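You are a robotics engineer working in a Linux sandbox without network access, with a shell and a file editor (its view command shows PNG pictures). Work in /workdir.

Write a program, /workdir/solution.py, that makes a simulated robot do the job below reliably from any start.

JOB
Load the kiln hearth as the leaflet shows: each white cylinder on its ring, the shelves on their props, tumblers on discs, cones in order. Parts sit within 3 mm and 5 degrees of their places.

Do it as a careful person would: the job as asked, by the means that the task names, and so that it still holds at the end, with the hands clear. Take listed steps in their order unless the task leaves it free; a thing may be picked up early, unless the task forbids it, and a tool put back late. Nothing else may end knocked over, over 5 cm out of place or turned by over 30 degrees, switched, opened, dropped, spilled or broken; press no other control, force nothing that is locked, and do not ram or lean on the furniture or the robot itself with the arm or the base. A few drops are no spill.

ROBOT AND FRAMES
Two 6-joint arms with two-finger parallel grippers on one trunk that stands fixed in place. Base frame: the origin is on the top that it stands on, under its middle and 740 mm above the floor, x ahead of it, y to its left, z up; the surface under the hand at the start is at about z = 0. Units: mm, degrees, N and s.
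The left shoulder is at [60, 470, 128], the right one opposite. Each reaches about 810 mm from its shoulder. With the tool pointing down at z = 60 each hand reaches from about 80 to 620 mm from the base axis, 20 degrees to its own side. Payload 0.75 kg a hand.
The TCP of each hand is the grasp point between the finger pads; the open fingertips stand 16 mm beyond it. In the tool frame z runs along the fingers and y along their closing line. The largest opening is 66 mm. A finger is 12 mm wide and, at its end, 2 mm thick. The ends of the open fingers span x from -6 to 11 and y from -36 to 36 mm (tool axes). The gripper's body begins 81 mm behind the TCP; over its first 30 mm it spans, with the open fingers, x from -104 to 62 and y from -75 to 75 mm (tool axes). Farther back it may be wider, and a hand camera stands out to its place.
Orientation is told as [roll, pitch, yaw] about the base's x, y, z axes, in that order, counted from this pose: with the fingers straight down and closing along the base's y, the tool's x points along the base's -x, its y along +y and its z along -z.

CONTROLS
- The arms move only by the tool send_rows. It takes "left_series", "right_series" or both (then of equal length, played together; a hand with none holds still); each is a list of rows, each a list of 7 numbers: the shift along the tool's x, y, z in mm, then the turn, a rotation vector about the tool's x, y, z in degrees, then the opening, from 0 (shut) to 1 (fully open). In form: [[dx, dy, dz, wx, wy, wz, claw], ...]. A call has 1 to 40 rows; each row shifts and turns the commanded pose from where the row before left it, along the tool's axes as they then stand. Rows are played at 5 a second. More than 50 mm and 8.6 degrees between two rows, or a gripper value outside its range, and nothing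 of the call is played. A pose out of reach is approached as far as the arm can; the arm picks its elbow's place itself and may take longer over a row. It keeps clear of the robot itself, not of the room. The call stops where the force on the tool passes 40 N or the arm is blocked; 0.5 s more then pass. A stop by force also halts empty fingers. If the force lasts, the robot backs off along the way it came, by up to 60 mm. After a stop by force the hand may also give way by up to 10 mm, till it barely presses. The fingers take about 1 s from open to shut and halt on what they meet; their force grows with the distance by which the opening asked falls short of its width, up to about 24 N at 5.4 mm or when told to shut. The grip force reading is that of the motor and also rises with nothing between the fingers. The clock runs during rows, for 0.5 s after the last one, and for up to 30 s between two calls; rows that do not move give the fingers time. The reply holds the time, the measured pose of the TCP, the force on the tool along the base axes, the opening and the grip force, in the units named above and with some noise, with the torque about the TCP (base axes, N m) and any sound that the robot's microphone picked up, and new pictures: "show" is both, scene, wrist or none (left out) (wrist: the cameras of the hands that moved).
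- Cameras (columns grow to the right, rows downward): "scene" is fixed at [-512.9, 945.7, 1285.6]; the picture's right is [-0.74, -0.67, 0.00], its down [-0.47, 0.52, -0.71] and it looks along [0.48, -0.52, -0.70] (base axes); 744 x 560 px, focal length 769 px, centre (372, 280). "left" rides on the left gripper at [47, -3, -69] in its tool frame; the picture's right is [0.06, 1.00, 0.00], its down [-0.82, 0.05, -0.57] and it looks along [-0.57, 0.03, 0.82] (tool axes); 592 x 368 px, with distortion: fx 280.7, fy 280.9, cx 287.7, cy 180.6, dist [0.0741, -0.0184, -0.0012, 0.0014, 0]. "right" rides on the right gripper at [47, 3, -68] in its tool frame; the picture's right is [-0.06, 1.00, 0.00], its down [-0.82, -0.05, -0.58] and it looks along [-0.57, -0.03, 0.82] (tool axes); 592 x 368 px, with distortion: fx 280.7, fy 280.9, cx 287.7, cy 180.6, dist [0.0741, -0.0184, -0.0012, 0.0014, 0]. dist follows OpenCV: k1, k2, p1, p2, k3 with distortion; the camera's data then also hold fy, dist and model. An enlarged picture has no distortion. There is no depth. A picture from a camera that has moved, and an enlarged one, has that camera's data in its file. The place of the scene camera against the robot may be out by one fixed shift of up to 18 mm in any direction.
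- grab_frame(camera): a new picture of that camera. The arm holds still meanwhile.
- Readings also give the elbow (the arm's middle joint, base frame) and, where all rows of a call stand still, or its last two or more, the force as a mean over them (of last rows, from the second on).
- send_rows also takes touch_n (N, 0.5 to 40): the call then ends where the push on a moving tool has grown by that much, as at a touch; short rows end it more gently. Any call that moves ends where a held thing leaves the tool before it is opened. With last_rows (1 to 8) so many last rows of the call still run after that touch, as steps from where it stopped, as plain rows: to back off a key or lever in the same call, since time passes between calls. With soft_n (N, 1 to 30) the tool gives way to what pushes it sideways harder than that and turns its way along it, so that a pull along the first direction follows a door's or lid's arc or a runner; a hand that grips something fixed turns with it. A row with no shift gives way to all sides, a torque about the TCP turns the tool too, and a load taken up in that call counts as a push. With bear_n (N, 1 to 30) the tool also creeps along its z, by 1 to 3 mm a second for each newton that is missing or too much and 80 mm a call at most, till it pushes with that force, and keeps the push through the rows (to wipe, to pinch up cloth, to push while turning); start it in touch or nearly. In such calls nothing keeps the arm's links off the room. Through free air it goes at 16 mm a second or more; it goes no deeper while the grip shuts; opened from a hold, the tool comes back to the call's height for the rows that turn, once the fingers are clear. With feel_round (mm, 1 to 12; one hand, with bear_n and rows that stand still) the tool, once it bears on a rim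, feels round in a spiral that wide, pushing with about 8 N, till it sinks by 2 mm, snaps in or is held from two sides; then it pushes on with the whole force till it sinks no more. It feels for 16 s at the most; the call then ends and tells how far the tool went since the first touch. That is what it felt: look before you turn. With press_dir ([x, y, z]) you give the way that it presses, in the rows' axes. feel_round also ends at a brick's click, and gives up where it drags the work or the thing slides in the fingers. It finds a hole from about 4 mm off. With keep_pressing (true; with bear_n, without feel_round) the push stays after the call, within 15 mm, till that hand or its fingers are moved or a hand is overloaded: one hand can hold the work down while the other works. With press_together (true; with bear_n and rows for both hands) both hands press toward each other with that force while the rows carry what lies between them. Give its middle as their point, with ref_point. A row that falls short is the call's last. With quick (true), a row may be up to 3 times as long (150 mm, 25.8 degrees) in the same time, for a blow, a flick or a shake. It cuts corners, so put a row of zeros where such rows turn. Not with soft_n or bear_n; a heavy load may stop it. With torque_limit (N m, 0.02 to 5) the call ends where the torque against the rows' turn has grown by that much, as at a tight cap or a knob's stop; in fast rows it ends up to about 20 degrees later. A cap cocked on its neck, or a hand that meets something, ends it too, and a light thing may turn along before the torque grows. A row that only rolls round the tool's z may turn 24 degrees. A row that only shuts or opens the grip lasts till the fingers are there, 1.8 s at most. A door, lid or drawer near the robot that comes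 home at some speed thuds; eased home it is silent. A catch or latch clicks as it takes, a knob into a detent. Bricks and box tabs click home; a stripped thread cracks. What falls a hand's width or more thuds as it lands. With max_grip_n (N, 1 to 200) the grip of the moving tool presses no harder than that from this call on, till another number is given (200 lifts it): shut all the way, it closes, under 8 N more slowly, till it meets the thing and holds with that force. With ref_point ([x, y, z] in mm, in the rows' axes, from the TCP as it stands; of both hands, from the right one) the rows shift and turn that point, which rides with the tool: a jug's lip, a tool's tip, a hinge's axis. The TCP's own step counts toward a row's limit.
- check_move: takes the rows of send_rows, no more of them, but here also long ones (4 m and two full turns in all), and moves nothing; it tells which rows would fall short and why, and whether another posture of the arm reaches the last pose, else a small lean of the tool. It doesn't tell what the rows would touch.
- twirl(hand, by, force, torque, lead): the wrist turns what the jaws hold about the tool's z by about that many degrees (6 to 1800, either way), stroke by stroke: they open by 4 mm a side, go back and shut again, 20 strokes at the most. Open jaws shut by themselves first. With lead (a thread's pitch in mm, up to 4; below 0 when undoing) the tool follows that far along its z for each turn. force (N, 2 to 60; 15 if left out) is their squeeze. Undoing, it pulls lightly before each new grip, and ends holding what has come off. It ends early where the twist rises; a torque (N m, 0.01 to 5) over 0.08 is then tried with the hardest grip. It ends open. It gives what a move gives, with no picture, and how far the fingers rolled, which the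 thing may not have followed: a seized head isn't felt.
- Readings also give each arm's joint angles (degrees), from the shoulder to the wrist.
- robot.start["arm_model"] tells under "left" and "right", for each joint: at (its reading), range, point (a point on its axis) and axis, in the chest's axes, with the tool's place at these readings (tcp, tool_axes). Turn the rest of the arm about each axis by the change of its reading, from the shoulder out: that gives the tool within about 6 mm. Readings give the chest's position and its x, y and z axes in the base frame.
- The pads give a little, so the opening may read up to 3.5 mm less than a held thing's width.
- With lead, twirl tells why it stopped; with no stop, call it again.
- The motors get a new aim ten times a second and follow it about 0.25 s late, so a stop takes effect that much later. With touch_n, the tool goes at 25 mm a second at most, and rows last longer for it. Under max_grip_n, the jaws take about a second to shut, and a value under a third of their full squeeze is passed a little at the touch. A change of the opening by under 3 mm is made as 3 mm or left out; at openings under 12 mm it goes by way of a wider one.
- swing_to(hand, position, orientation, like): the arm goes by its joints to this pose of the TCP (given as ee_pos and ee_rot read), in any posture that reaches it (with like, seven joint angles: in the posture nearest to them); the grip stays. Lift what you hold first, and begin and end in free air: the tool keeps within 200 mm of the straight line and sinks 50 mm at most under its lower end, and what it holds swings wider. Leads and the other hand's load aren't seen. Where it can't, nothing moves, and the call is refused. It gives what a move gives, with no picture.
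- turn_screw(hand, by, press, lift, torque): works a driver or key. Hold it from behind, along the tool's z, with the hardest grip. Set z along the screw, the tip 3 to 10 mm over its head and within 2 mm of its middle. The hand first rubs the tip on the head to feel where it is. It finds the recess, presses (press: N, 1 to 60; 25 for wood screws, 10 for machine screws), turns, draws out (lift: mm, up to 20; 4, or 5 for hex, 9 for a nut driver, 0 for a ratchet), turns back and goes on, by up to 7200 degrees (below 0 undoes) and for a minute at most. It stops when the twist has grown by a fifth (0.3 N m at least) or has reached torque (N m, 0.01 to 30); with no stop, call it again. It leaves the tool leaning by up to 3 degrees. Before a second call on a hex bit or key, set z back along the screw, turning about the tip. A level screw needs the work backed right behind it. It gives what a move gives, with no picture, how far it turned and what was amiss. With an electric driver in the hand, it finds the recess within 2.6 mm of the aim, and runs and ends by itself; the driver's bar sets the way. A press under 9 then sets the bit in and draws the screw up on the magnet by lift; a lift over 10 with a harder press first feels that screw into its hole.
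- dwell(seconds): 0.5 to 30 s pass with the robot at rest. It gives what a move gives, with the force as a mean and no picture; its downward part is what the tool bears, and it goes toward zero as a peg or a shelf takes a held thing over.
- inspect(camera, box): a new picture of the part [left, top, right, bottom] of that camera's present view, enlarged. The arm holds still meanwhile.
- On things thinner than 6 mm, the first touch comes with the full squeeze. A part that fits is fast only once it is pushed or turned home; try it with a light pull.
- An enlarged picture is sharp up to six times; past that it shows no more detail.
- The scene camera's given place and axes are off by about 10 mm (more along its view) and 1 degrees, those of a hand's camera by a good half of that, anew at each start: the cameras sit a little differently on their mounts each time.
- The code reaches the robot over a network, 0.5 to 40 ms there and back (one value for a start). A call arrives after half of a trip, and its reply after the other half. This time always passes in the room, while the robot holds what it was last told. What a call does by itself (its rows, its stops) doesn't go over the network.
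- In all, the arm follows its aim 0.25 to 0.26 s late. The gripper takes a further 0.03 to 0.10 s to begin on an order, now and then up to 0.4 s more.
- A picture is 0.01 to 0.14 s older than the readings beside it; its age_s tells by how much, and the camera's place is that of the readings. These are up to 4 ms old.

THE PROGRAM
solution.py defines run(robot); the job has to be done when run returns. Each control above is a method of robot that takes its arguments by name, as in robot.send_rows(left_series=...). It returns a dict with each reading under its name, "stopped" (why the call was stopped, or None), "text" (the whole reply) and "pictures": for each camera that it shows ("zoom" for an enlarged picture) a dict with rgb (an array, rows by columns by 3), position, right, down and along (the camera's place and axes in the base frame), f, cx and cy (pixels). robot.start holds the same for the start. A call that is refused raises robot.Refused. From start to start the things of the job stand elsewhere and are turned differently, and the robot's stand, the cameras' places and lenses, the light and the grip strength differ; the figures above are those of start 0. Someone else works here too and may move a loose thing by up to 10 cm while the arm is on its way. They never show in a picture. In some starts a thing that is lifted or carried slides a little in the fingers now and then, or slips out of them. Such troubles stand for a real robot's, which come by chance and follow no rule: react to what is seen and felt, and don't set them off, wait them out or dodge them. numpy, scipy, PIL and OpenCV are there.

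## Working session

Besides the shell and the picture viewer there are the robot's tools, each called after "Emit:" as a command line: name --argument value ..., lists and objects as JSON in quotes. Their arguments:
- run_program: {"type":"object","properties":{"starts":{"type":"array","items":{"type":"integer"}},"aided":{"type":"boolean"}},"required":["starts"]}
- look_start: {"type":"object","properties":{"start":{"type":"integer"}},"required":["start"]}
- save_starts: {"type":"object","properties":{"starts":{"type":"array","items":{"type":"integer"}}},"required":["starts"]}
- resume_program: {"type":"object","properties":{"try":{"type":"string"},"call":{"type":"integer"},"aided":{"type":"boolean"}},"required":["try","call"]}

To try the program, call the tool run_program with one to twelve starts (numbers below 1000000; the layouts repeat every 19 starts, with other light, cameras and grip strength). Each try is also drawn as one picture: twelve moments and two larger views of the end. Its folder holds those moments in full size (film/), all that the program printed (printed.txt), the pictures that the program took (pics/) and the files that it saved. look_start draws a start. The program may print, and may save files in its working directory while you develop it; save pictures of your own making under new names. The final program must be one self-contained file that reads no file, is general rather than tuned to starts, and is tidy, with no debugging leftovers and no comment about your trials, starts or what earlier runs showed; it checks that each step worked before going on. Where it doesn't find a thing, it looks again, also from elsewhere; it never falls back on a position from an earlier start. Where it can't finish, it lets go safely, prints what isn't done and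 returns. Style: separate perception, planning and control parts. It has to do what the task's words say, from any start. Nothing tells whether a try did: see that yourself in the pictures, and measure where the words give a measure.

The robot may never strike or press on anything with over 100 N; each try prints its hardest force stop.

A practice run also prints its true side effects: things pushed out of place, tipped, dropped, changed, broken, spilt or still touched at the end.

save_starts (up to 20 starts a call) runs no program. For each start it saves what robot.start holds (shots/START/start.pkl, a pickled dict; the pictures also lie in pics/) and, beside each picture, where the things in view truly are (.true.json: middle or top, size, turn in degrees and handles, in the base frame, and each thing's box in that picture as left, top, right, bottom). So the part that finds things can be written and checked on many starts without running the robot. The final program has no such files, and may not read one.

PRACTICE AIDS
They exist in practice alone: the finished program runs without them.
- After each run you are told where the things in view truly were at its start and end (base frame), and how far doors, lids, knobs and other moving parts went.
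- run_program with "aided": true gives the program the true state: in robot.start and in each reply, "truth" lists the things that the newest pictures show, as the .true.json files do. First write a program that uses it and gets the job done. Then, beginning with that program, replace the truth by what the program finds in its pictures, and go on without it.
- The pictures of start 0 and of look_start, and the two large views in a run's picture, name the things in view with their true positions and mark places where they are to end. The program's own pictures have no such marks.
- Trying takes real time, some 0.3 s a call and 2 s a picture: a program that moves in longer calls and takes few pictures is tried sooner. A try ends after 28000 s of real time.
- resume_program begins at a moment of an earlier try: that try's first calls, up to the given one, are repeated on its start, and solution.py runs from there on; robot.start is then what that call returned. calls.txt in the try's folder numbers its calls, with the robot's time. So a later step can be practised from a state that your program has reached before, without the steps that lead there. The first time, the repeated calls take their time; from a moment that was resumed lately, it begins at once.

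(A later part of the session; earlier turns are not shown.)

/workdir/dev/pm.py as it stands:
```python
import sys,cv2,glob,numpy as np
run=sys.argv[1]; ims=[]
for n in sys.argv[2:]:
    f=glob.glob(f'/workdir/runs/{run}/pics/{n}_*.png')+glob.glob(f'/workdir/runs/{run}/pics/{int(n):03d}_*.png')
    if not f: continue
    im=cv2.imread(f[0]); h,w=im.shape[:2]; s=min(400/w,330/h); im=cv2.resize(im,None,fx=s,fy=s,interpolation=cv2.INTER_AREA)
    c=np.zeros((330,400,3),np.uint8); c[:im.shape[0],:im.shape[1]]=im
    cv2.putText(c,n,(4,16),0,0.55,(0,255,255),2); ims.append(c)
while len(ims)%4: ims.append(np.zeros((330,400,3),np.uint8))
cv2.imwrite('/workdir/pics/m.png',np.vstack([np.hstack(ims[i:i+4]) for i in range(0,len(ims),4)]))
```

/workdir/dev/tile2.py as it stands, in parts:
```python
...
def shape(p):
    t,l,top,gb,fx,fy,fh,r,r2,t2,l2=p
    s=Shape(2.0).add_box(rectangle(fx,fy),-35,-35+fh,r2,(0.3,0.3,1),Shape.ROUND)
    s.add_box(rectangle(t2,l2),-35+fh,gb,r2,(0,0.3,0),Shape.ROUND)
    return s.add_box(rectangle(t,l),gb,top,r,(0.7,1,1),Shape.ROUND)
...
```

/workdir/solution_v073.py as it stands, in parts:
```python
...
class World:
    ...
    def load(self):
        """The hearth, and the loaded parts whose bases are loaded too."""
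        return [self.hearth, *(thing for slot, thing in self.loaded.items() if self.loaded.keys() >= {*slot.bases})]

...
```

```bash
cd /workdir; cat src/f1_arm.py src/g1_cell.py src/e1_routes.py
```

```text
# ======================================================================================================
# Control: one arm
# ======================================================================================================

class Trouble(Exception):
    """A step did not go as planned."""


class Lost(Trouble):
    """A part is not where it should be; it is likely near a spot."""

    def __init__(self, message, near):
        super().__init__(message)
        self.near = near


class Shifted(Trouble):
    """The hearth is not where it should be."""


def read_tool(reply, hand):
    rotation = Rotation.from_euler("xyz", reply[f"{hand}_ee_rot"], degrees=True).as_matrix()
    return make_pose(rotation @ np.diag([-1.0, 1.0, -1.0]), reply[f"{hand}_ee_pos"])


def rows_between(start, end):
    """Shifts and turns, along the tool's axes and within a row's limits, that lead from one pose to another."""
    twist = twist_between(start, end)
    count = int(max(np.linalg.norm(twist[:3]) / 48, np.linalg.norm(twist[3:]) / 8.3)) + 1
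    poses = [blend(start, end, i / count) for i in range(count + 1)]
    steps = [inverse(a) @ b for a, b in zip(poses, poses[1:])]
    return [[*step[:3, 3].tolist(), *turn_vector(step[:3, :3]).tolist()] for step in steps]


class Arm:
    """An arm's readings and motions.

    Each joint sags under its command and stops short of it by its friction. So the command leads by the sag
    and, while the joint is to turn, by the friction's band. Both are learnt from every free motion.
    """

    BAND = np.array([0.1, 0.9, 0.4, 0.07, 0.1, 0.1])
    NEGLIGIBLE = np.array([0.05, 0.08, 0.12, 0.08, 0.08, 0.2])

    def __init__(self, robot, hand):
        self.robot, self.hand, self.side = robot, hand, SIDES[hand]
        self.command = read_tool(robot.start, hand)
        mount = inverse(self.command) @ camera_pose(robot.start["pictures"][hand])
        drawn = CAMERA_PLACE * [1, self.side, 1]
        if np.linalg.norm(mount[:3, 3] - drawn) < 3:   # the difference is only the reading's error
            mount[:3, 3] = drawn
        self.model = ArmModel(self.side, mount)
        self.sag, self.band = np.array([0, -1.0, -0.35, 0, -0.1, 0]), self.BAND
        self.asked_opening, self.bias = WIDEST, np.zeros(6)
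        self.note(robot.start)

    def note_camera(self, picture):
        """The camera's pose is the finer reading; the tool's readings are made to agree with it."""
        tool = camera_pose(picture) @ inverse(self.model.given_mount)
        self.bias = twist_between(read_tool(self.reply, self.hand), tool)
        self.note(self.reply)

    def note(self, reply):
        tool = read_tool(reply, self.hand)
        self.joints = solve_joints(self.side, motion(self.bias, tool[:3, 3]) @ tool)
        if np.isnan(self.joints).any():   # the arm is stretched so far that the pose tells its angles poorly
            self.joints = np.delete(reply[f"{self.hand}_joint angles"], 2)
        self.opening = reply[f"{self.hand}_finger_gap"]
        self.force = np.array(reply[f"{self.hand}_wrist_force"])  # dev
        self.reply = reply

    @property
    def tool(self):
        return self.model.tool(self.joints)

    @property
    def holding(self):
        return self.asked_opening == 0 and self.opening > 1.5

    def bodies(self):
        frames = self.model.frames(self.joints)
        return [Body(ARM_ROOT, frames[1]), *arm_bodies(frames, self.opening)]

    def send(self, rows):
        """Play rows; after a stop the command is where the tool stands."""
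        for first in range(0, len(rows), 40):
            series = [[*row, self.asked_opening / WIDEST] for row in rows[first:first + 40]]
            try:
                reply = self.robot.send_rows(**{f"{self.hand}_series": series}, show="none")
            except self.robot.Refused as refusal:
                self.anchor()
                raise Trouble(f"the {self.hand} arm refused a motion") from refusal
            self.note(reply)
            if reply["stopped"] or "short" in reply["text"]:
                self.command = read_tool(reply, self.hand)
                log("STOP", reply["text"])  # dev
                raise Trouble(f"the {self.hand} arm stopped: {reply['stopped'] or 'a row fell short'}")

    def play(self, waypoints, free=True):
        """Lead the joints through the waypoints, one for each row, and leave them at rest within their bands."""
        trail = np.vstack([[self.joints] * 3, waypoints])
        ways = np.clip((trail[3:] - trail[:-3]) / self.NEGLIGIBLE, -1, 1) ** 3
        leads = np.vstack([ways, ways[-1], np.zeros(6)]) * self.band + self.sag
        rows = []
        for command in link_frames(self.side, np.vstack([waypoints, [waypoints[-1]] * 2]) + leads)[:, 6]:
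            rows += rows_between(self.command, command)
            self.command = command
        self.send(rows)
        trace(self, trail, ways, free)  # dev
        if free:
            short, far = waypoints[-1] - self.joints, np.abs(trail[-1] - trail[0]).max() > 12
            self.sag = self.sag + (0.9 if far else 0.45) * np.abs(ways[-1]) * short
            self.band = np.clip(self.band + (not far) * 0.15 * ways[-1] * short, 0.5 * self.BAND, 1.6 * self.BAND)

    def follow(self, path, stride=40.0, free=True):
        """Go along a path of joint angles."""
        self.play(paced(self.side, np.vstack([self.joints, path]), stride), free)

    def glide(self, tool, stride=8.0, free=True):
        """Go in a straight line to a pose of the tool."""
        path = self.model.joints(straight_line(self.tool, tool))
        if np.isnan(path).any():
            raise Trouble(f"the {self.hand} arm can't reach that far")
        self.follow(path[1:], stride, free)

    def back_off(self, shift):
        """Go by a shift, or by as much of it as can be reached."""
        path = self.model.joints(straight_line(self.tool, shifted(self.tool, shift)))[1:]
        path = path[np.logical_and.accumulate(path[:, 2] > STRAIGHTEST)]
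        if len(path):
            self.follow(path, 10.0, free=False)

    def settle(self, tool, within=0.6):
        """Bring the tool, which is already near, precisely to a pose; give up rather than push ever harder."""
        made_up = 0.0
        for _ in range(7):
            miss = np.linalg.norm(twist_between(self.tool, tool) * [1, 1, 0.7, 0.8, 0.8, 0.8])
            if miss < within or made_up > 9:
                break
            self.glide(tool, 5.0)
            within, made_up = 1.12 * within, made_up + miss
        log(f"   settled after {_}", twist_between(tool, self.tool))  # dev

    def anchor(self):
        """Give the arm a command that is known exactly, where it stands."""
        position, orientation = (list(self.reply[f"{self.hand}_ee_{name}"]) for name in ("pos", "rot"))
        self.command = read_tool(self.reply, self.hand)
        with contextlib.suppress(self.robot.Refused):
            self.note(self.robot.swing_to(hand=self.hand, position=position, orientation=orientation,
                                          like=list(self.reply[f"{self.hand}_joint angles"])))

    def set_fingers(self, opening):
        """Open or shut the fingers while the arm holds still."""
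        self.asked_opening = float(np.clip(opening, 0, WIDEST))
        self.send([[0.0] * 6] * 3)


# ======================================================================================================
# Control: both arms among the things on the table
# ======================================================================================================

class Cell:
    def __init__(self, robot):
        self.world = World()
        self.arms = [Arm(robot, hand) for hand in SIDES]
        self.cameras = {arm: WristCamera(robot, arm, self.arms) for arm in self.arms}
        self.scene = SceneCamera(robot, self.arms)

    def partner(self, arm):
        return self.arms[arm is self.arms[0]]

    def obstacles(self, arm, *without):
        return [GROUND, *self.world.bodies(*without), *self.partner(arm).bodies()]

    def go(self, arm, goal, held=None):
        """Take an arm, and the part that it holds, round everything known to a posture."""
        load = held and Body(held.shape, inverse(arm.tool) @ held.pose)
        opening = max(arm.opening, arm.asked_opening)
        if np.isnan(goal).any():
            raise Trouble(f"the {arm.hand} arm can't reach that far")
        route = plan_route(arm.model, arm.joints, goal, opening, self.obstacles(arm, held), load)
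        if route is None:
            raise Trouble(f"the {arm.hand} arm has no free way")
        try:
            arm.follow(route, 28.0 if held else 42.0)
        finally:
            if held:
                held.pose = arm.tool @ load.pose

    def park(self, arm, watched=None, rank=0):
        """Fold an arm away, if it can be, so that the scene camera sees the most of the hearth or of some points."""
        middle = WORKTOP[0] if self.world.hearth is None else self.world.hearth.position[:2]
        watched = watched or [level_grid(middle, 130, 170, 25) + height * Z for height in (40, 200)]
        postures = parking_postures(arm.model, self.obstacles(arm), self.scene.pose[:3, 3], watched)
        for posture in np.roll(postures, -rank, axis=0)[:2].repeat(2, axis=0):
            with contextlib.suppress(Trouble):
                if travel(arm.joints, posture) > 8:
                    self.go(arm, posture)
                return

    def make_way(self, arm):
        if travel(self.partner(arm).joints, PARKS).min() > 8:
            self.park(self.partner(arm))

    def post_watch(self, arm, thing, goal):
        """Bring the idle hand round to watch a held part come down to its goal; returns the camera that can do so."""
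        watcher, landed = self.partner(arm), part(thing.kind, goal)
        joints = arm.model.joints(goal @ inverse(thing.pose) @ arm.tool)
        obstacles = self.obstacles(watcher, thing) + arm_bodies(arm.model.frames(joints), WIDEST)
        unsure = 2 * goal[:3, 1] if thing.kind is SHELF else unit(arm.model.camera(joints)[:3, 3] - landed.position)
        for posture in watching_postures(watcher.model, watcher.joints, landed, unsure, obstacles)[:12:4]:
            with contextlib.suppress(Trouble):
                watcher.asked_opening = WIDEST
                self.go(watcher, posture)
                return self.cameras[watcher]
        self.make_way(arm)
        return self.scene


# ======================================================================================================
# Planning: clearances, routes and viewpoints
# ======================================================================================================

def clearance(shape, poses, obstacles, limit=40.0):
    """For each pose of the shape, its least distance to the obstacles, up to the limit."""
    least = np.full(len(poses), float(limit))
    for solid in shape.solids:
        centres = transform_each(poses, solid.centre[None])[:, 0]
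        for body in obstacles:
            frame = inverse(body.pose)
            for other in body.shape.solids:
                near = other.distance(transform(frame, centres)) - solid.radius < least
                if near.any():
                    points = transform_each(frame @ poses[near], solid.surface)
                    least[near] = np.minimum(least[near], other.distance(points).min(1))
    return least


def arm_clearance(model, joints, opening, obstacles, load=None, limit=40.0):
    """For rows of joint angles, the least distance to the obstacles of the arm and of its load (a body in its tool)."""
    frames = model.frames(joints)
    moving = arm_bodies(frames, opening)
    if load is not None:
        moving.append(Body(load.shape, frames[:, 6] @ load.pose))
    upper_arm, rest = moving[0], moving[1:]
    gaps = [clearance(upper_arm.shape, upper_arm.pose, [body for body in obstacles if body not in STAND], limit)]
    gaps += [clearance(body.shape, body.pose, obstacles, limit) for body in rest]
    gaps += [clearance(body.shape, body.pose, GUARDS, limit) + 10 for body in rest[3:]]
    return np.min(gaps, axis=0).clip(max=limit)


def paced(side, path, stride):
    """A path of joint angles cut into rows of about the stride (mm), shorter ones at its start and end."""
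    fine = np.vstack([np.linspace(a, b, int(np.abs(b - a).max() / 2) + 2) for a, b in zip(path, path[1:])])
    tools = link_frames(side, fine)[:, 6]
    shift = np.linalg.norm(np.diff(tools[:, :3, 3], axis=0), axis=1)
    swing = np.linalg.norm(np.diff(tools[:, :3, :3], axis=0), axis=(1, 2)) * np.degrees(0.5 ** 0.5)
    done = np.concatenate([[0], np.cumsum(np.maximum(shift, 5.5 * swing) + 1e-6)])
    count = int(done[-1] / stride + min(2.0, done[-1] / 6)) + 1
    strides = np.minimum(np.minimum(np.arange(1, count + 1) / 2.5, np.arange(count, 0, -1) / 3), 1)
    marks = np.cumsum(strides) / strides.sum() * done[-1]
    return np.column_stack([np.interp(marks, done, column) for column in fine.T])


def raised(joints, angle):
    """The posture with the arm swung up at its shoulder and the tool pointing much as before."""
    change = angle * np.array([0, -1, 0, 0, np.cos(np.radians(joints[3])), 0])
    return np.clip(joints + change, np.minimum(USABLE_JOINTS[0], joints), np.maximum(USABLE_JOINTS[1], joints))


def upright(joints):
    """The posture with the elbow over the shoulder and the hand held high, free to swing round."""
    return np.array([joints[0], -10, 75, 0, 110, joints[5]])


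def plan_route(model, start, goal, opening, obstacles, load=None, margin=28.0):
    """Joint angles that lead to the goal, as low as keeps the margin; None if there is no such route."""
    angles = sorted(itertools.product((0, 7, 15, 26, 40), repeat=2), key=lambda pair: sum(pair) + max(pair))
    routes = [np.array([start, raised(start, up), raised(goal, down), goal]) for up, down in angles]
    routes += [np.array([start, raised(start, up), upright(start), upright(goal), raised(goal, down), goal])
               for up, down in angles[:9]]
    for wanted in (margin, 0.5 * margin):
        for corners in routes:
            path = np.vstack([start, paced(model.side, corners, 22.0)])
            gaps = arm_clearance(model, path, opening, obstacles, load, wanted + 1)
            gone = np.concatenate([[0], np.cumsum(np.linalg.norm(np.diff(model.tool(path)[:, :3, 3], axis=0), axis=1))])
            needed = np.minimum(np.minimum(gaps[0] + 0.08 * gone, gaps[-1] + 0.08 * (gone[-1] - gone)) - 2, wanted)
            if np.all(gaps >= needed):
                return corners[1:]
    return None


def travel(start, goals):
    """How long the way from one posture to others is, in degrees of the large joints."""
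    return np.linalg.norm((goals - start) * [1, 1, 0.8, 0.5, 0.5, 0.35], axis=-1)


def viewpoints(model, target, distances, slants):
    """The postures in which the hand's camera is aimed at the target; slants count from the vertical."""
    cameras = []
    for slant, bearing, spin in itertools.product(slants, range(0, 360, 30), range(0, 360, 30)):
        rotation = turn(Z * bearing) @ turn(Y * (180 + slant)) @ turn(Z * spin)
        cameras += [make_pose(rotation, target - distance * rotation[:, 2]) for distance in distances]
    joints = model.joints(np.array(cameras) @ inverse(model.mount))
    return joints[(joint_room(joints) > 6) & (np.abs(joints[:, 3]) < 80)]


def watching_postures(model, start, thing, direction, obstacles):
    """Postures, the best first, from which a hand's camera sees a part freely and crosswise to a direction."""
    postures = viewpoints(model, thing.position, (270, 350), (40, 55, 70))
    eyes, which = np.unique(model.camera(postures)[:, :3, 3].round(-1), axis=0, return_inverse=True)
    points = transform(thing.pose, thing.shape.samples[::3, :3]) + thing.shape.bounds[1] / 3 * Z
    unseen = np.array([np.any([body.hides(points, eye, 2.0) for body in obstacles], axis=0).mean() for eye in eyes])
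    costs = (4 * unseen + (unit(eyes - thing.position) @ direction) ** 2)[which.ravel()] + travel(start, postures) / 300
    postures = postures[np.argsort(costs)[:min(60, (unseen[which] < 0.6).sum())]]
    return postures[arm_clearance(model, postures, WIDEST, [*obstacles, thing], limit=55) >= 55]


def hidden(model, posture, points, eye):
    """Which of the points an arm in a posture hides from an eye."""
    return np.any([body.hides(points, eye, 5.0) for body in arm_bodies(model.frames(posture), WIDEST)], axis=0)


def parking_postures(model, obstacles, eye, watched):
    """The postures in which an arm can rest safely; first those that hide the least of some sets of points."""
    shares = np.array([sum(hidden(model, posture, points, eye).mean() for points in watched) for posture in PARKS])
    risks = np.maximum(40 - arm_clearance(model, PARKS, WIDEST, obstacles), 0)
    order = np.argsort(400 * shares + 3 * risks + 1.5 * np.arange(len(PARKS)))
    return PARKS[order[risks[order] < risks.min() + 15]]


def calibration_postures(model, target, start, obstacles, count, random):
    """Postures that together tell the most about the arm's errors, in an order that keeps the way short."""
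    joints = viewpoints(model, target, (270, 340, 430, 540), (8, 25, 40, 55))
    joints = joints[random.permutation(len(joints))[:500]]
    joints = joints[arm_clearance(model, joints, WIDEST, obstacles) >= 40]
    cameras = model.camera(joints)
    weights = 300 / np.linalg.norm(cameras[:, :3, 3] - target, axis=1)[:, None, None] / np.repeat([0.3, 0.12], 3)
    effects = []
    for errors in model.errors + 0.01 * np.diag(ArmModel.SPREAD):
        change = ArmModel(model.side, model.given_mount, errors).camera(joints) @ np.linalg.inv(cameras)
        shifts = transform_each(change, target[None])[:, 0] - target
        effects.append(100 * np.hstack([shifts, turn_vector(change[:, :3, :3])]))
    effects = np.stack(effects, 1) * weights
    gains, known, chosen = effects @ np.swapaxes(effects, 1, 2), np.eye(len(ArmModel.SPREAD)), []
    for _ in range(min(count, len(joints))):
        best = np.linalg.slogdet(known + gains)[1].argmax()
        known, gains[best] = known + gains[best], 0
        chosen.append(joints[best])
    ordered = [start]
    while chosen:
        ordered.append(chosen.pop(travel(ordered[-1], np.array(chosen)).argmin()))
    return ordered[1:]
```

```bash
cd /workdir; grep -n "^PARKS" -A4 src/*.py | head; grep -n "^USABLE_JOINTS\|^JOINT_\|^STRAIGHTEST" -A1 src/*.py | head; cat > solution.py <<'E'
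def run(robot):
    print("START", robot.start["text"])
    for rows in ([[0,0,0,0,0,0,1]]*2, [[0,0,-3,0,0,0,1]]*3):
        r = robot.send_rows(right_series=rows, show="none")
        print("ROWS", r["stopped"], r["text"][:420], r["right_joint angles"], r["right_wrist_force"], r["right_ee_pos"])
E
python dev/pm.py 074_start452 692 694 698 702 714 717 720 727
```

```text
src/b1_robot.py:19:PARKS = np.array([*([waist, lean, bend, 0, 105, 0] for lean, bend in ((-45, 115), (-25, 95))
src/b1_robot.py-20-                    for waist in (0, 20, -20, 40)),
src/b1_robot.py-21-                  [0, -62, 150, 0, 25, 0], [-40, -45, 145, 0, 25, 0], [-20, 22, 60, 0, 105, 0], [0, -10, 70, 0, 25, 0]])
src/b1_robot.py-22-
src/b1_robot.py-23-
src/b1_robot.py:13:JOINT_STEPS = np.array([[0, 0, 0], [0, 0, 0], [60, 0, 300], [200, 0, 0], [100, 0, 0], [105, 0, 0]], float)
src/b1_robot.py:14:JOINT_AXES = (2, 1, 1, 0, 1, 0)
src/b1_robot.py-15-FLANGE = make_pose(turn(Y * 90), X * 95)
src/b1_robot.py:16:USABLE_JOINTS = np.array([[-58, -85, 26, -115, 14, -165], [75.5, 64, 165, 115, 118, 165]], float)
src/b1_robot.py:17:STRAIGHTEST = 19.0     # the elbow's least angle on the way back from something
src/b1_robot.py-18-CAMERA_PLACE = np.array([47.0, -2.8, -68.5])   # the left hand's camera in its tool's frame, as drawn
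```

Emit:
resume_program --try "runs/074_start452" --call 686

```text
start 452: the program ran to its end; ended at 831 s after 2 calls; force stops 0; side effects: none; picture: runs/075_start452/film.png
truly, at the start (base frame, mm): kiln hearth middle [325.0, 43.0, 23.0], turned -90.0 degrees; shelf prop middle [293.0, 446.0, 47.0], turned -63.0 degrees; shelf prop middle [159.0, 281.0, 38.0], turned -17.0 degrees; shelf prop middle [227.0, 517.0, 38.0], turned -48.0 degrees; shelf prop middle [262.0, 255.0, 47.0], turned 39.0 degrees; narrow porcelain cylinder middle [633.0, -401.0, 30.0], turned 141.0 degrees; medium porcelain cylinder middle [421.0, -337.0, 36.0], turned 114.0 degrees; wide porcelain cylinder middle [641.0, -291.0, 24.0], turned 166.0 degrees; kiln shelf middle [462.0, 325.0, 22.0], turned -90.0 degrees; firing disc middle [81.0, -189.0, 4.0], turned 58.0 degrees; dipped tumbler middle [283.0, -152.0, 35.0], turned 57.0 degrees; kiln shelf middle [372.0, 325.0, 22.0], turned -90.0 degrees; firing disc middle [521.0, -482.0, 4.0], turned 0.0 degrees; dipped tumbler middle [382.0, -262.0, 35.0], turned -90.0 degrees; cone plaque middle [303.0, -292.0, 16.0], turned -90.0 degrees; witness cone middle [346.0, -389.0, 39.0], turned 58.0 degrees
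truly, at the end (base frame, mm): kiln hearth middle [325.0, 43.0, 23.0], turned -90.0 degrees; shelf prop middle [383.0, -52.0, 79.0], turned 89.0 degrees; shelf prop middle [384.0, 137.0, 79.0], turned 89.0 degrees; shelf prop middle [298.0, 136.0, 79.0], turned -90.0 degrees; shelf prop middle [297.0, -50.0, 79.0], turned 89.0 degrees; narrow porcelain cylinder middle [298.0, 83.0, 76.0], turned -163.0 degrees; medium porcelain cylinder middle [297.0, 9.0, 73.0], turned 118.0 degrees; wide porcelain cylinder middle [383.0, 43.0, 70.0], turned -149.0 degrees; kiln shelf middle [299.0, 43.0, 121.0], turned 89.0 degrees; firing disc middle [383.0, -13.0, 130.0], turned -4.0 degrees; dipped tumbler middle [136.0, 102.0, 21.0], turned -150.0 degrees; kiln shelf middle [383.0, 43.0, 121.0], turned 90.0 degrees; firing disc middle [384.0, 97.0, 130.0], turned -23.0 degrees; dipped tumbler middle [382.0, -262.0, 35.0], turned -90.0 degrees; witness cone middle [488.0, -98.0, 30.0], turned 96.0 degrees; standing glaze tile middle [194.0, -333.0, 31.0], turned 176.0 degrees
START time_s: 828.9
left_ee_pos: [185.4, 469.3, 289.1]
left_ee_rot: [-0.3, -6.9, 0.0]
left_wrist_force: [-2.1, -0.9, -1.5]
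left_wrist_torque: [0.05, 0.02, 0.04]
left_finger_gap: 66.1
left_gripper_force: 0.1
left_joint angles: [-0.3, -46.7, 0.0, 115.1, 0.4, 104.7, -0.2]
left_elbow: [-117.1, 469.1, 377.0]
right_ee_pos: [104.1, 59.2, 196.2]
right_ee_rot: [7.6, 34.7, -46.8]
right_wrist_force: [-3.1, -13.8, -2.6]
right_wrist_torque: [-0.06, -0.12, 0.05]
right_finger_gap: 51.8
right_gripper_force: 0.1
right_joint angles: [76.6, 16.7, 0.0, 80.7, 27.9, 58.4, 116.0]
right_elbow: [93.2, -329.9, 398.0]
right hand out of reach, approached as far as the arm can: row 1 (row 1: the arm would meet the robot's body; short by 42.0 mm and 5.0 degrees)
right joints allow a turn about the tool's z of: [60.0, -290.0]
chest position: [0.1, 0.1, 127.9]
chest axes: [[1.0, 0.0, 0.0], [0.0, 1.0, 0.0], [0.0, 0.0, 1.0]]
ROWS None time_s: 830.0
left_ee_pos: [185.4, 469.3, 289.1]
left_ee_rot: [-0.3, -6.9, 0.0]
left_wrist_force: [-2.4, -1.0, 0.0]
left_mean force: [-2.53, -1.17, -0.95]
left_wrist_torque: [0.07, 0.0, 0.0]
left_finger_gap: 66.1
left_gripper_force: 0.0
left_joint angles: [-0.3, -46.7, 0.0, 115.1, 0.4, 104.7, -0.2]
left_elbow: [-117.1, 469.1, 377.0]
right_ee_pos: [103.6, 59.7, 196.1]
right_ee_rot: [7.4, 34.9, -47.0]
right_wrist_force [76.6, 16.8, 0.0, 80.7, 28.2, 58.4, 116.0] [-2.9, -12.2, -3.1] [103.6, 59.7, 196.1]
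ROWS None time_s: 831.2
left_ee_pos: [185.5, 469.3, 289.1]
left_ee_rot: [-0.3, -6.9, 0.0]
left_wrist_force: [-2.8, -0.2, -0.4]
left_wrist_torque: [0.0, 0.02, 0.05]
left_finger_gap: 66.1
left_gripper_force: 0.1
left_joint angles: [-0.3, -46.7, 0.0, 115.1, 0.4, 104.7, -0.2]
left_elbow: [-117.1, 469.1, 377.0]
right_ee_pos: [104.1, 57.5, 195.6]
right_ee_rot: [6.7, 34.6, -47.2]
right_wrist_force: [-2.8, -4.8, -3.9]
right_wrist_torq [76.4, 16.8, 0.0, 80.6, 28.2, 59.3, 116.0] [-2.8, -4.8, -3.9] [104.1, 57.5, 195.6]
```

```bash
cd /workdir; cp solution_v073.py solution.py; cat runs/075_start452/printed.txt
```

```text
START time_s: 828.9
left_ee_pos: [185.4, 469.3, 289.1]
left_ee_rot: [-0.3, -6.9, 0.0]
left_wrist_force: [-2.1, -0.9, -1.5]
left_wrist_torque: [0.05, 0.02, 0.04]
left_finger_gap: 66.1
left_gripper_force: 0.1
left_joint angles: [-0.3, -46.7, 0.0, 115.1, 0.4, 104.7, -0.2]
left_elbow: [-117.1, 469.1, 377.0]
right_ee_pos: [104.1, 59.2, 196.2]
right_ee_rot: [7.6, 34.7, -46.8]
right_wrist_force: [-3.1, -13.8, -2.6]
right_wrist_torque: [-0.06, -0.12, 0.05]
right_finger_gap: 51.8
right_gripper_force: 0.1
right_joint angles: [76.6, 16.7, 0.0, 80.7, 27.9, 58.4, 116.0]
right_elbow: [93.2, -329.9, 398.0]
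right hand out of reach, approached as far as the arm can: row 1 (row 1: the arm would meet the robot's body; short by 42.0 mm and 5.0 degrees)
right joints allow a turn about the tool's z of: [60.0, -290.0]
chest position: [0.1, 0.1, 127.9]
chest axes: [[1.0, 0.0, 0.0], [0.0, 1.0, 0.0], [0.0, 0.0, 1.0]]
ROWS None time_s: 830.0
left_ee_pos: [185.4, 469.3, 289.1]
left_ee_rot: [-0.3, -6.9, 0.0]
left_wrist_force: [-2.4, -1.0, 0.0]
left_mean force: [-2.53, -1.17, -0.95]
left_wrist_torque: [0.07, 0.0, 0.0]
left_finger_gap: 66.1
left_gripper_force: 0.0
left_joint angles: [-0.3, -46.7, 0.0, 115.1, 0.4, 104.7, -0.2]
left_elbow: [-117.1, 469.1, 377.0]
right_ee_pos: [103.6, 59.7, 196.1]
right_ee_rot: [7.4, 34.9, -47.0]
right_wrist_force [76.6, 16.8, 0.0, 80.7, 28.2, 58.4, 116.0] [-2.9, -12.2, -3.1] [103.6, 59.7, 196.1]
ROWS None time_s: 831.2
left_ee_pos: [185.5, 469.3, 289.1]
left_ee_rot: [-0.3, -6.9, 0.0]
left_wrist_force: [-2.8, -0.2, -0.4]
left_wrist_torque: [0.0, 0.02, 0.05]
left_finger_gap: 66.1
left_gripper_force: 0.1
left_joint angles: [-0.3, -46.7, 0.0, 115.1, 0.4, 104.7, -0.2]
left_elbow: [-117.1, 469.1, 377.0]
right_ee_pos: [104.1, 57.5, 195.6]
right_ee_rot: [6.7, 34.6, -47.2]
right_wrist_force: [-2.8, -4.8, -3.9]
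right_wrist_torq [76.4, 16.8, 0.0, 80.6, 28.2, 59.3, 116.0] [-2.8, -4.8, -3.9] [104.1, 57.5, 195.6]
```

View /workdir/pics/m.png

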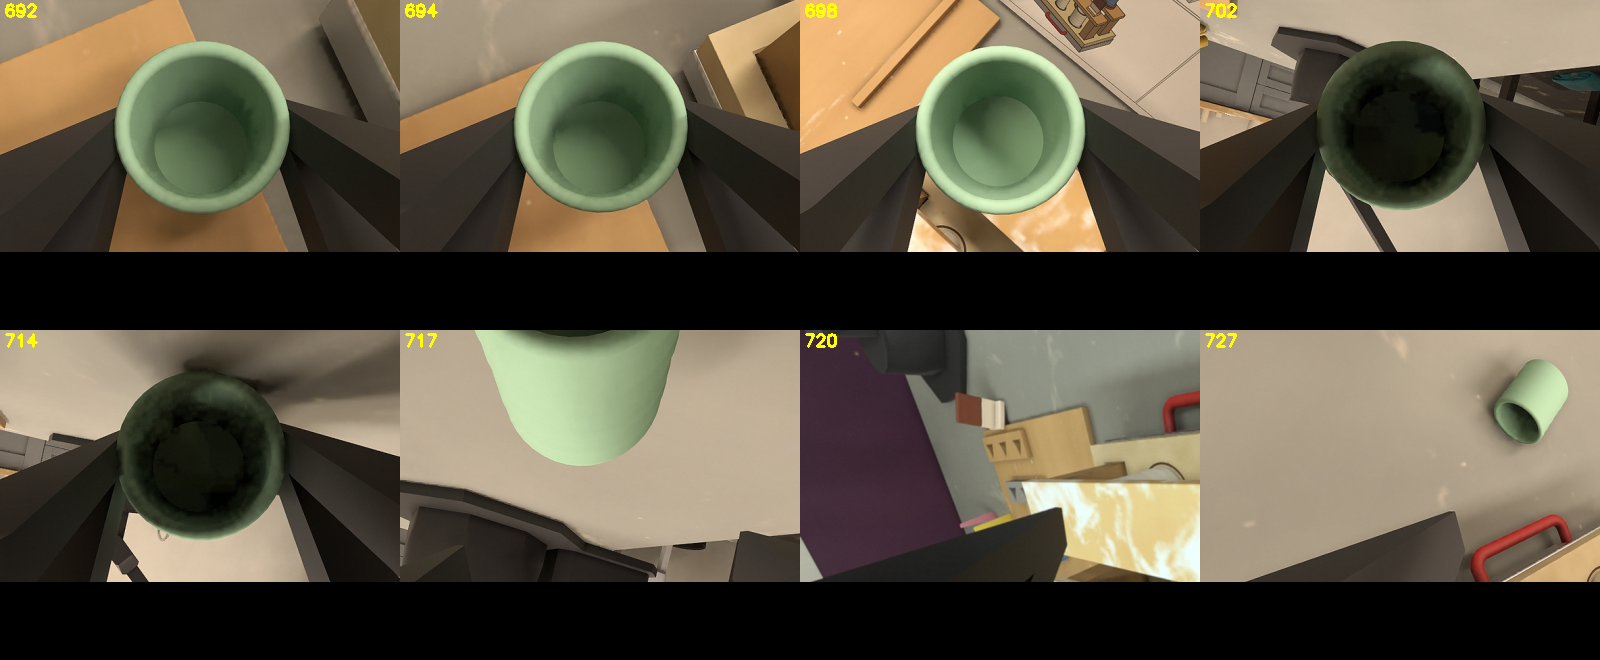

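```bash
cd /workdir; cmp solution.py solution_v073.py && echo "solution.py = v073 = batch 074"; cmp solution.py runs/074_start454/solution.py && echo identical; grep -n "open(\|import " solution.py | head -20; python - <<'E'
import json,glob,cv2,numpy as np
ims=[]
for s in (461,444,445,446,447,448,449,450,451,453,454):
    fs=sorted(glob.glob(f'/workdir/runs/074_start{s}/pics/*_zoom.json'),key=lambda f:int(f.split('/')[-1].split('_')[0]))
    f=[f for f in fs[-12:] if json.load(open(f))['position'][2]>900][-1]
    im=cv2.imread(f[:-4]+'png'); h,w=im.shape[:2]; k=min(400/w,380/h); im=cv2.resize(im,None,fx=k,fy=k,interpolation=cv2.INTER_AREA)
    c=np.zeros((380,400,3),np.uint8); c[:im.shape[0],:im.shape[1]]=im; cv2.putText(c,str(s),(4,18),0,0.6,(0,0,255),2); ims.append(c)
ims.append(np.zeros((380,400,3),np.uint8))
cv2.imwrite('/workdir/pics/ends074.png',np.vstack([np.hstack(ims[i:i+4]) for i in range(0,12,4)]))
E
```

```text
solution.py = v073 = batch 074
identical
7:import contextlib
8:import copy
9:import itertools
10:from collections import Counter
11:from dataclasses import dataclass, replace
12:from functools import cached_property, lru_cache
14:import cv2
15:import numpy as np
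16:from scipy.cluster.hierarchy import fcluster, linkage
17:from scipy.optimize import least_squares
18:from scipy.spatial import ConvexHull, KDTree
19:from scipy.spatial.transform import RotationTraceback (most recent call last):
  File "<stdin>", line 5, in <module>
IndexError: list index out of range
```

View /workdir/pics/ends074.png

```text
The path /workdir/pics/ends074.png does not exist. Please provide a valid path.
```

```bash
cd /workdir; python - <<'E'
import json,glob,cv2,numpy as np
ims=[]
for s in (461,444,445,446,447,448,449,450,451,453,454):
    fs=sorted(glob.glob(f'/workdir/runs/074_start{s}/pics/*_zoom.json'),key=lambda f:int(f.split('/')[-1].split('_')[0]))
    far=lambda f: np.linalg.norm(np.array(json.load(open(f))['position'])-[340,0,0])
    f=[f for f in fs[-30:] if far(f)>800][-1]; print(s,f.split('/')[-1],fs[-1].split('/')[-1])
    im=cv2.imread(f[:-4]+'png'); h,w=im.shape[:2]; k=min(400/w,380/h); im=cv2.resize(im,None,fx=k,fy=k,interpolation=cv2.INTER_AREA)
    c=np.zeros((380,400,3),np.uint8); c[:im.shape[0],:im.shape[1]]=im; cv2.putText(c,str(s),(4,18),0,0.6,(0,0,255),2); ims.append(c)
ims.append(np.zeros((380,400,3),np.uint8))
cv2.imwrite('/workdir/pics/ends074.png',np.vstack([np.hstack(ims[i:i+4]) for i in range(0,12,4)]))
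E
```

```text
461 1437_zoom.json 1448_zoom.jsonTraceback (most recent call last):
  File "<stdin>", line 6, in <module>
IndexError: list index out of range
```

View /workdir/pics/ends074.png

```text
The path /workdir/pics/ends074.png does not exist. Please provide a valid path.
```

```bash
cd /workdir; python - <<'E'
import json,glob,cv2,numpy as np
ims=[]
for s in (461,444,445,446,447,448,449,450,451,453,454):
    d=json.load(open(f'/workdir/runs/074_start{s}/pics/000_scene.json'))
    im=cv2.imread(sorted(glob.glob(f'/workdir/runs/074_start{s}/film/*.png'))[-1])
    h=[l.split('|')[0].split() for l in open('/workdir/ends.txt') if l.startswith(str(s))][0]
    v=np.array([float(h[1])+10,float(h[2]),110])-d['position']; z=v@d['along']; k=im.shape[1]/744
    x,y=int(k*(372+d['f']*(v@d['right'])/z)),int(k*(280+d['f']*(v@d['down'])/z)); r=int(k*d['f']*170/z)
    c=cv2.resize(im[max(y-r,0):y+r,max(x-r,0):x+r],(400,400),interpolation=cv2.INTER_CUBIC); cv2.putText(c,str(s),(4,18),0,0.6,(0,0,255),2); ims.append(c)
ims.append(np.zeros((400,400,3),np.uint8))
cv2.imwrite('/workdir/pics/ends074.png',np.vstack([np.hstack(ims[i:i+4]) for i in range(0,12,4)]))
E
```

```text
(no output)
```

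View /workdir/pics/ends074.png

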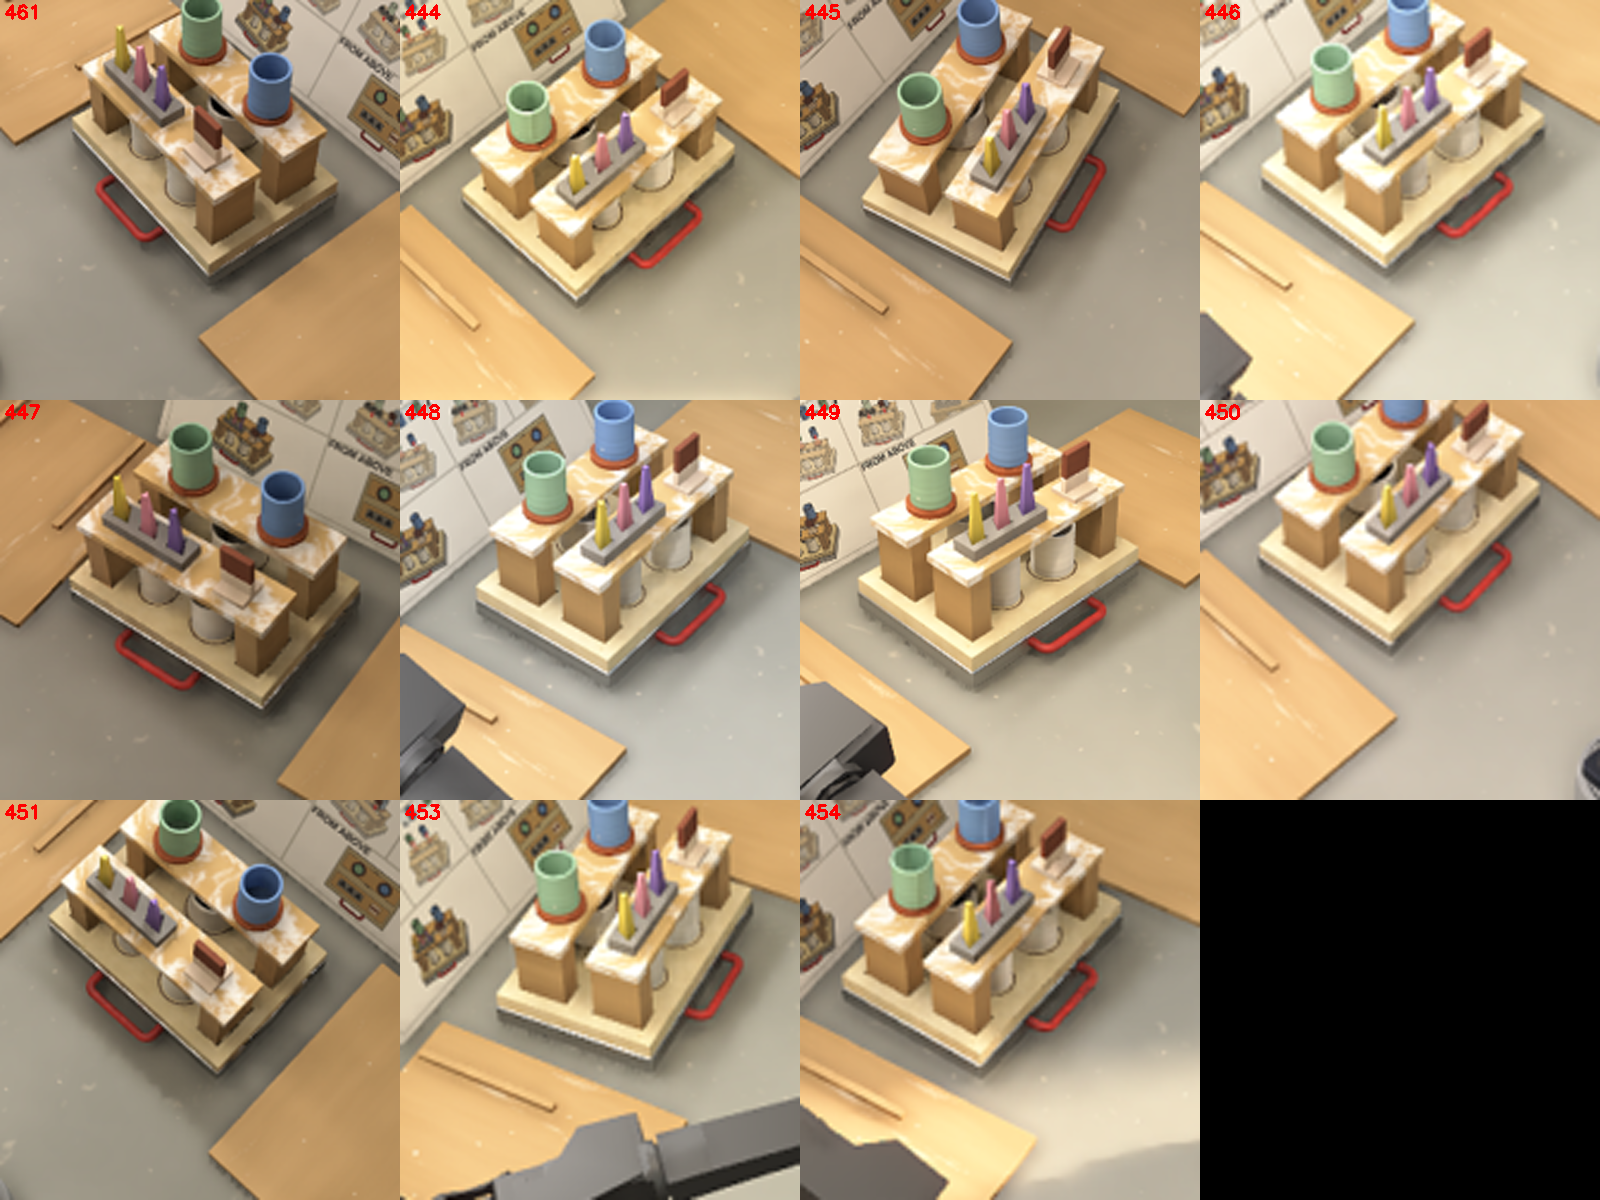

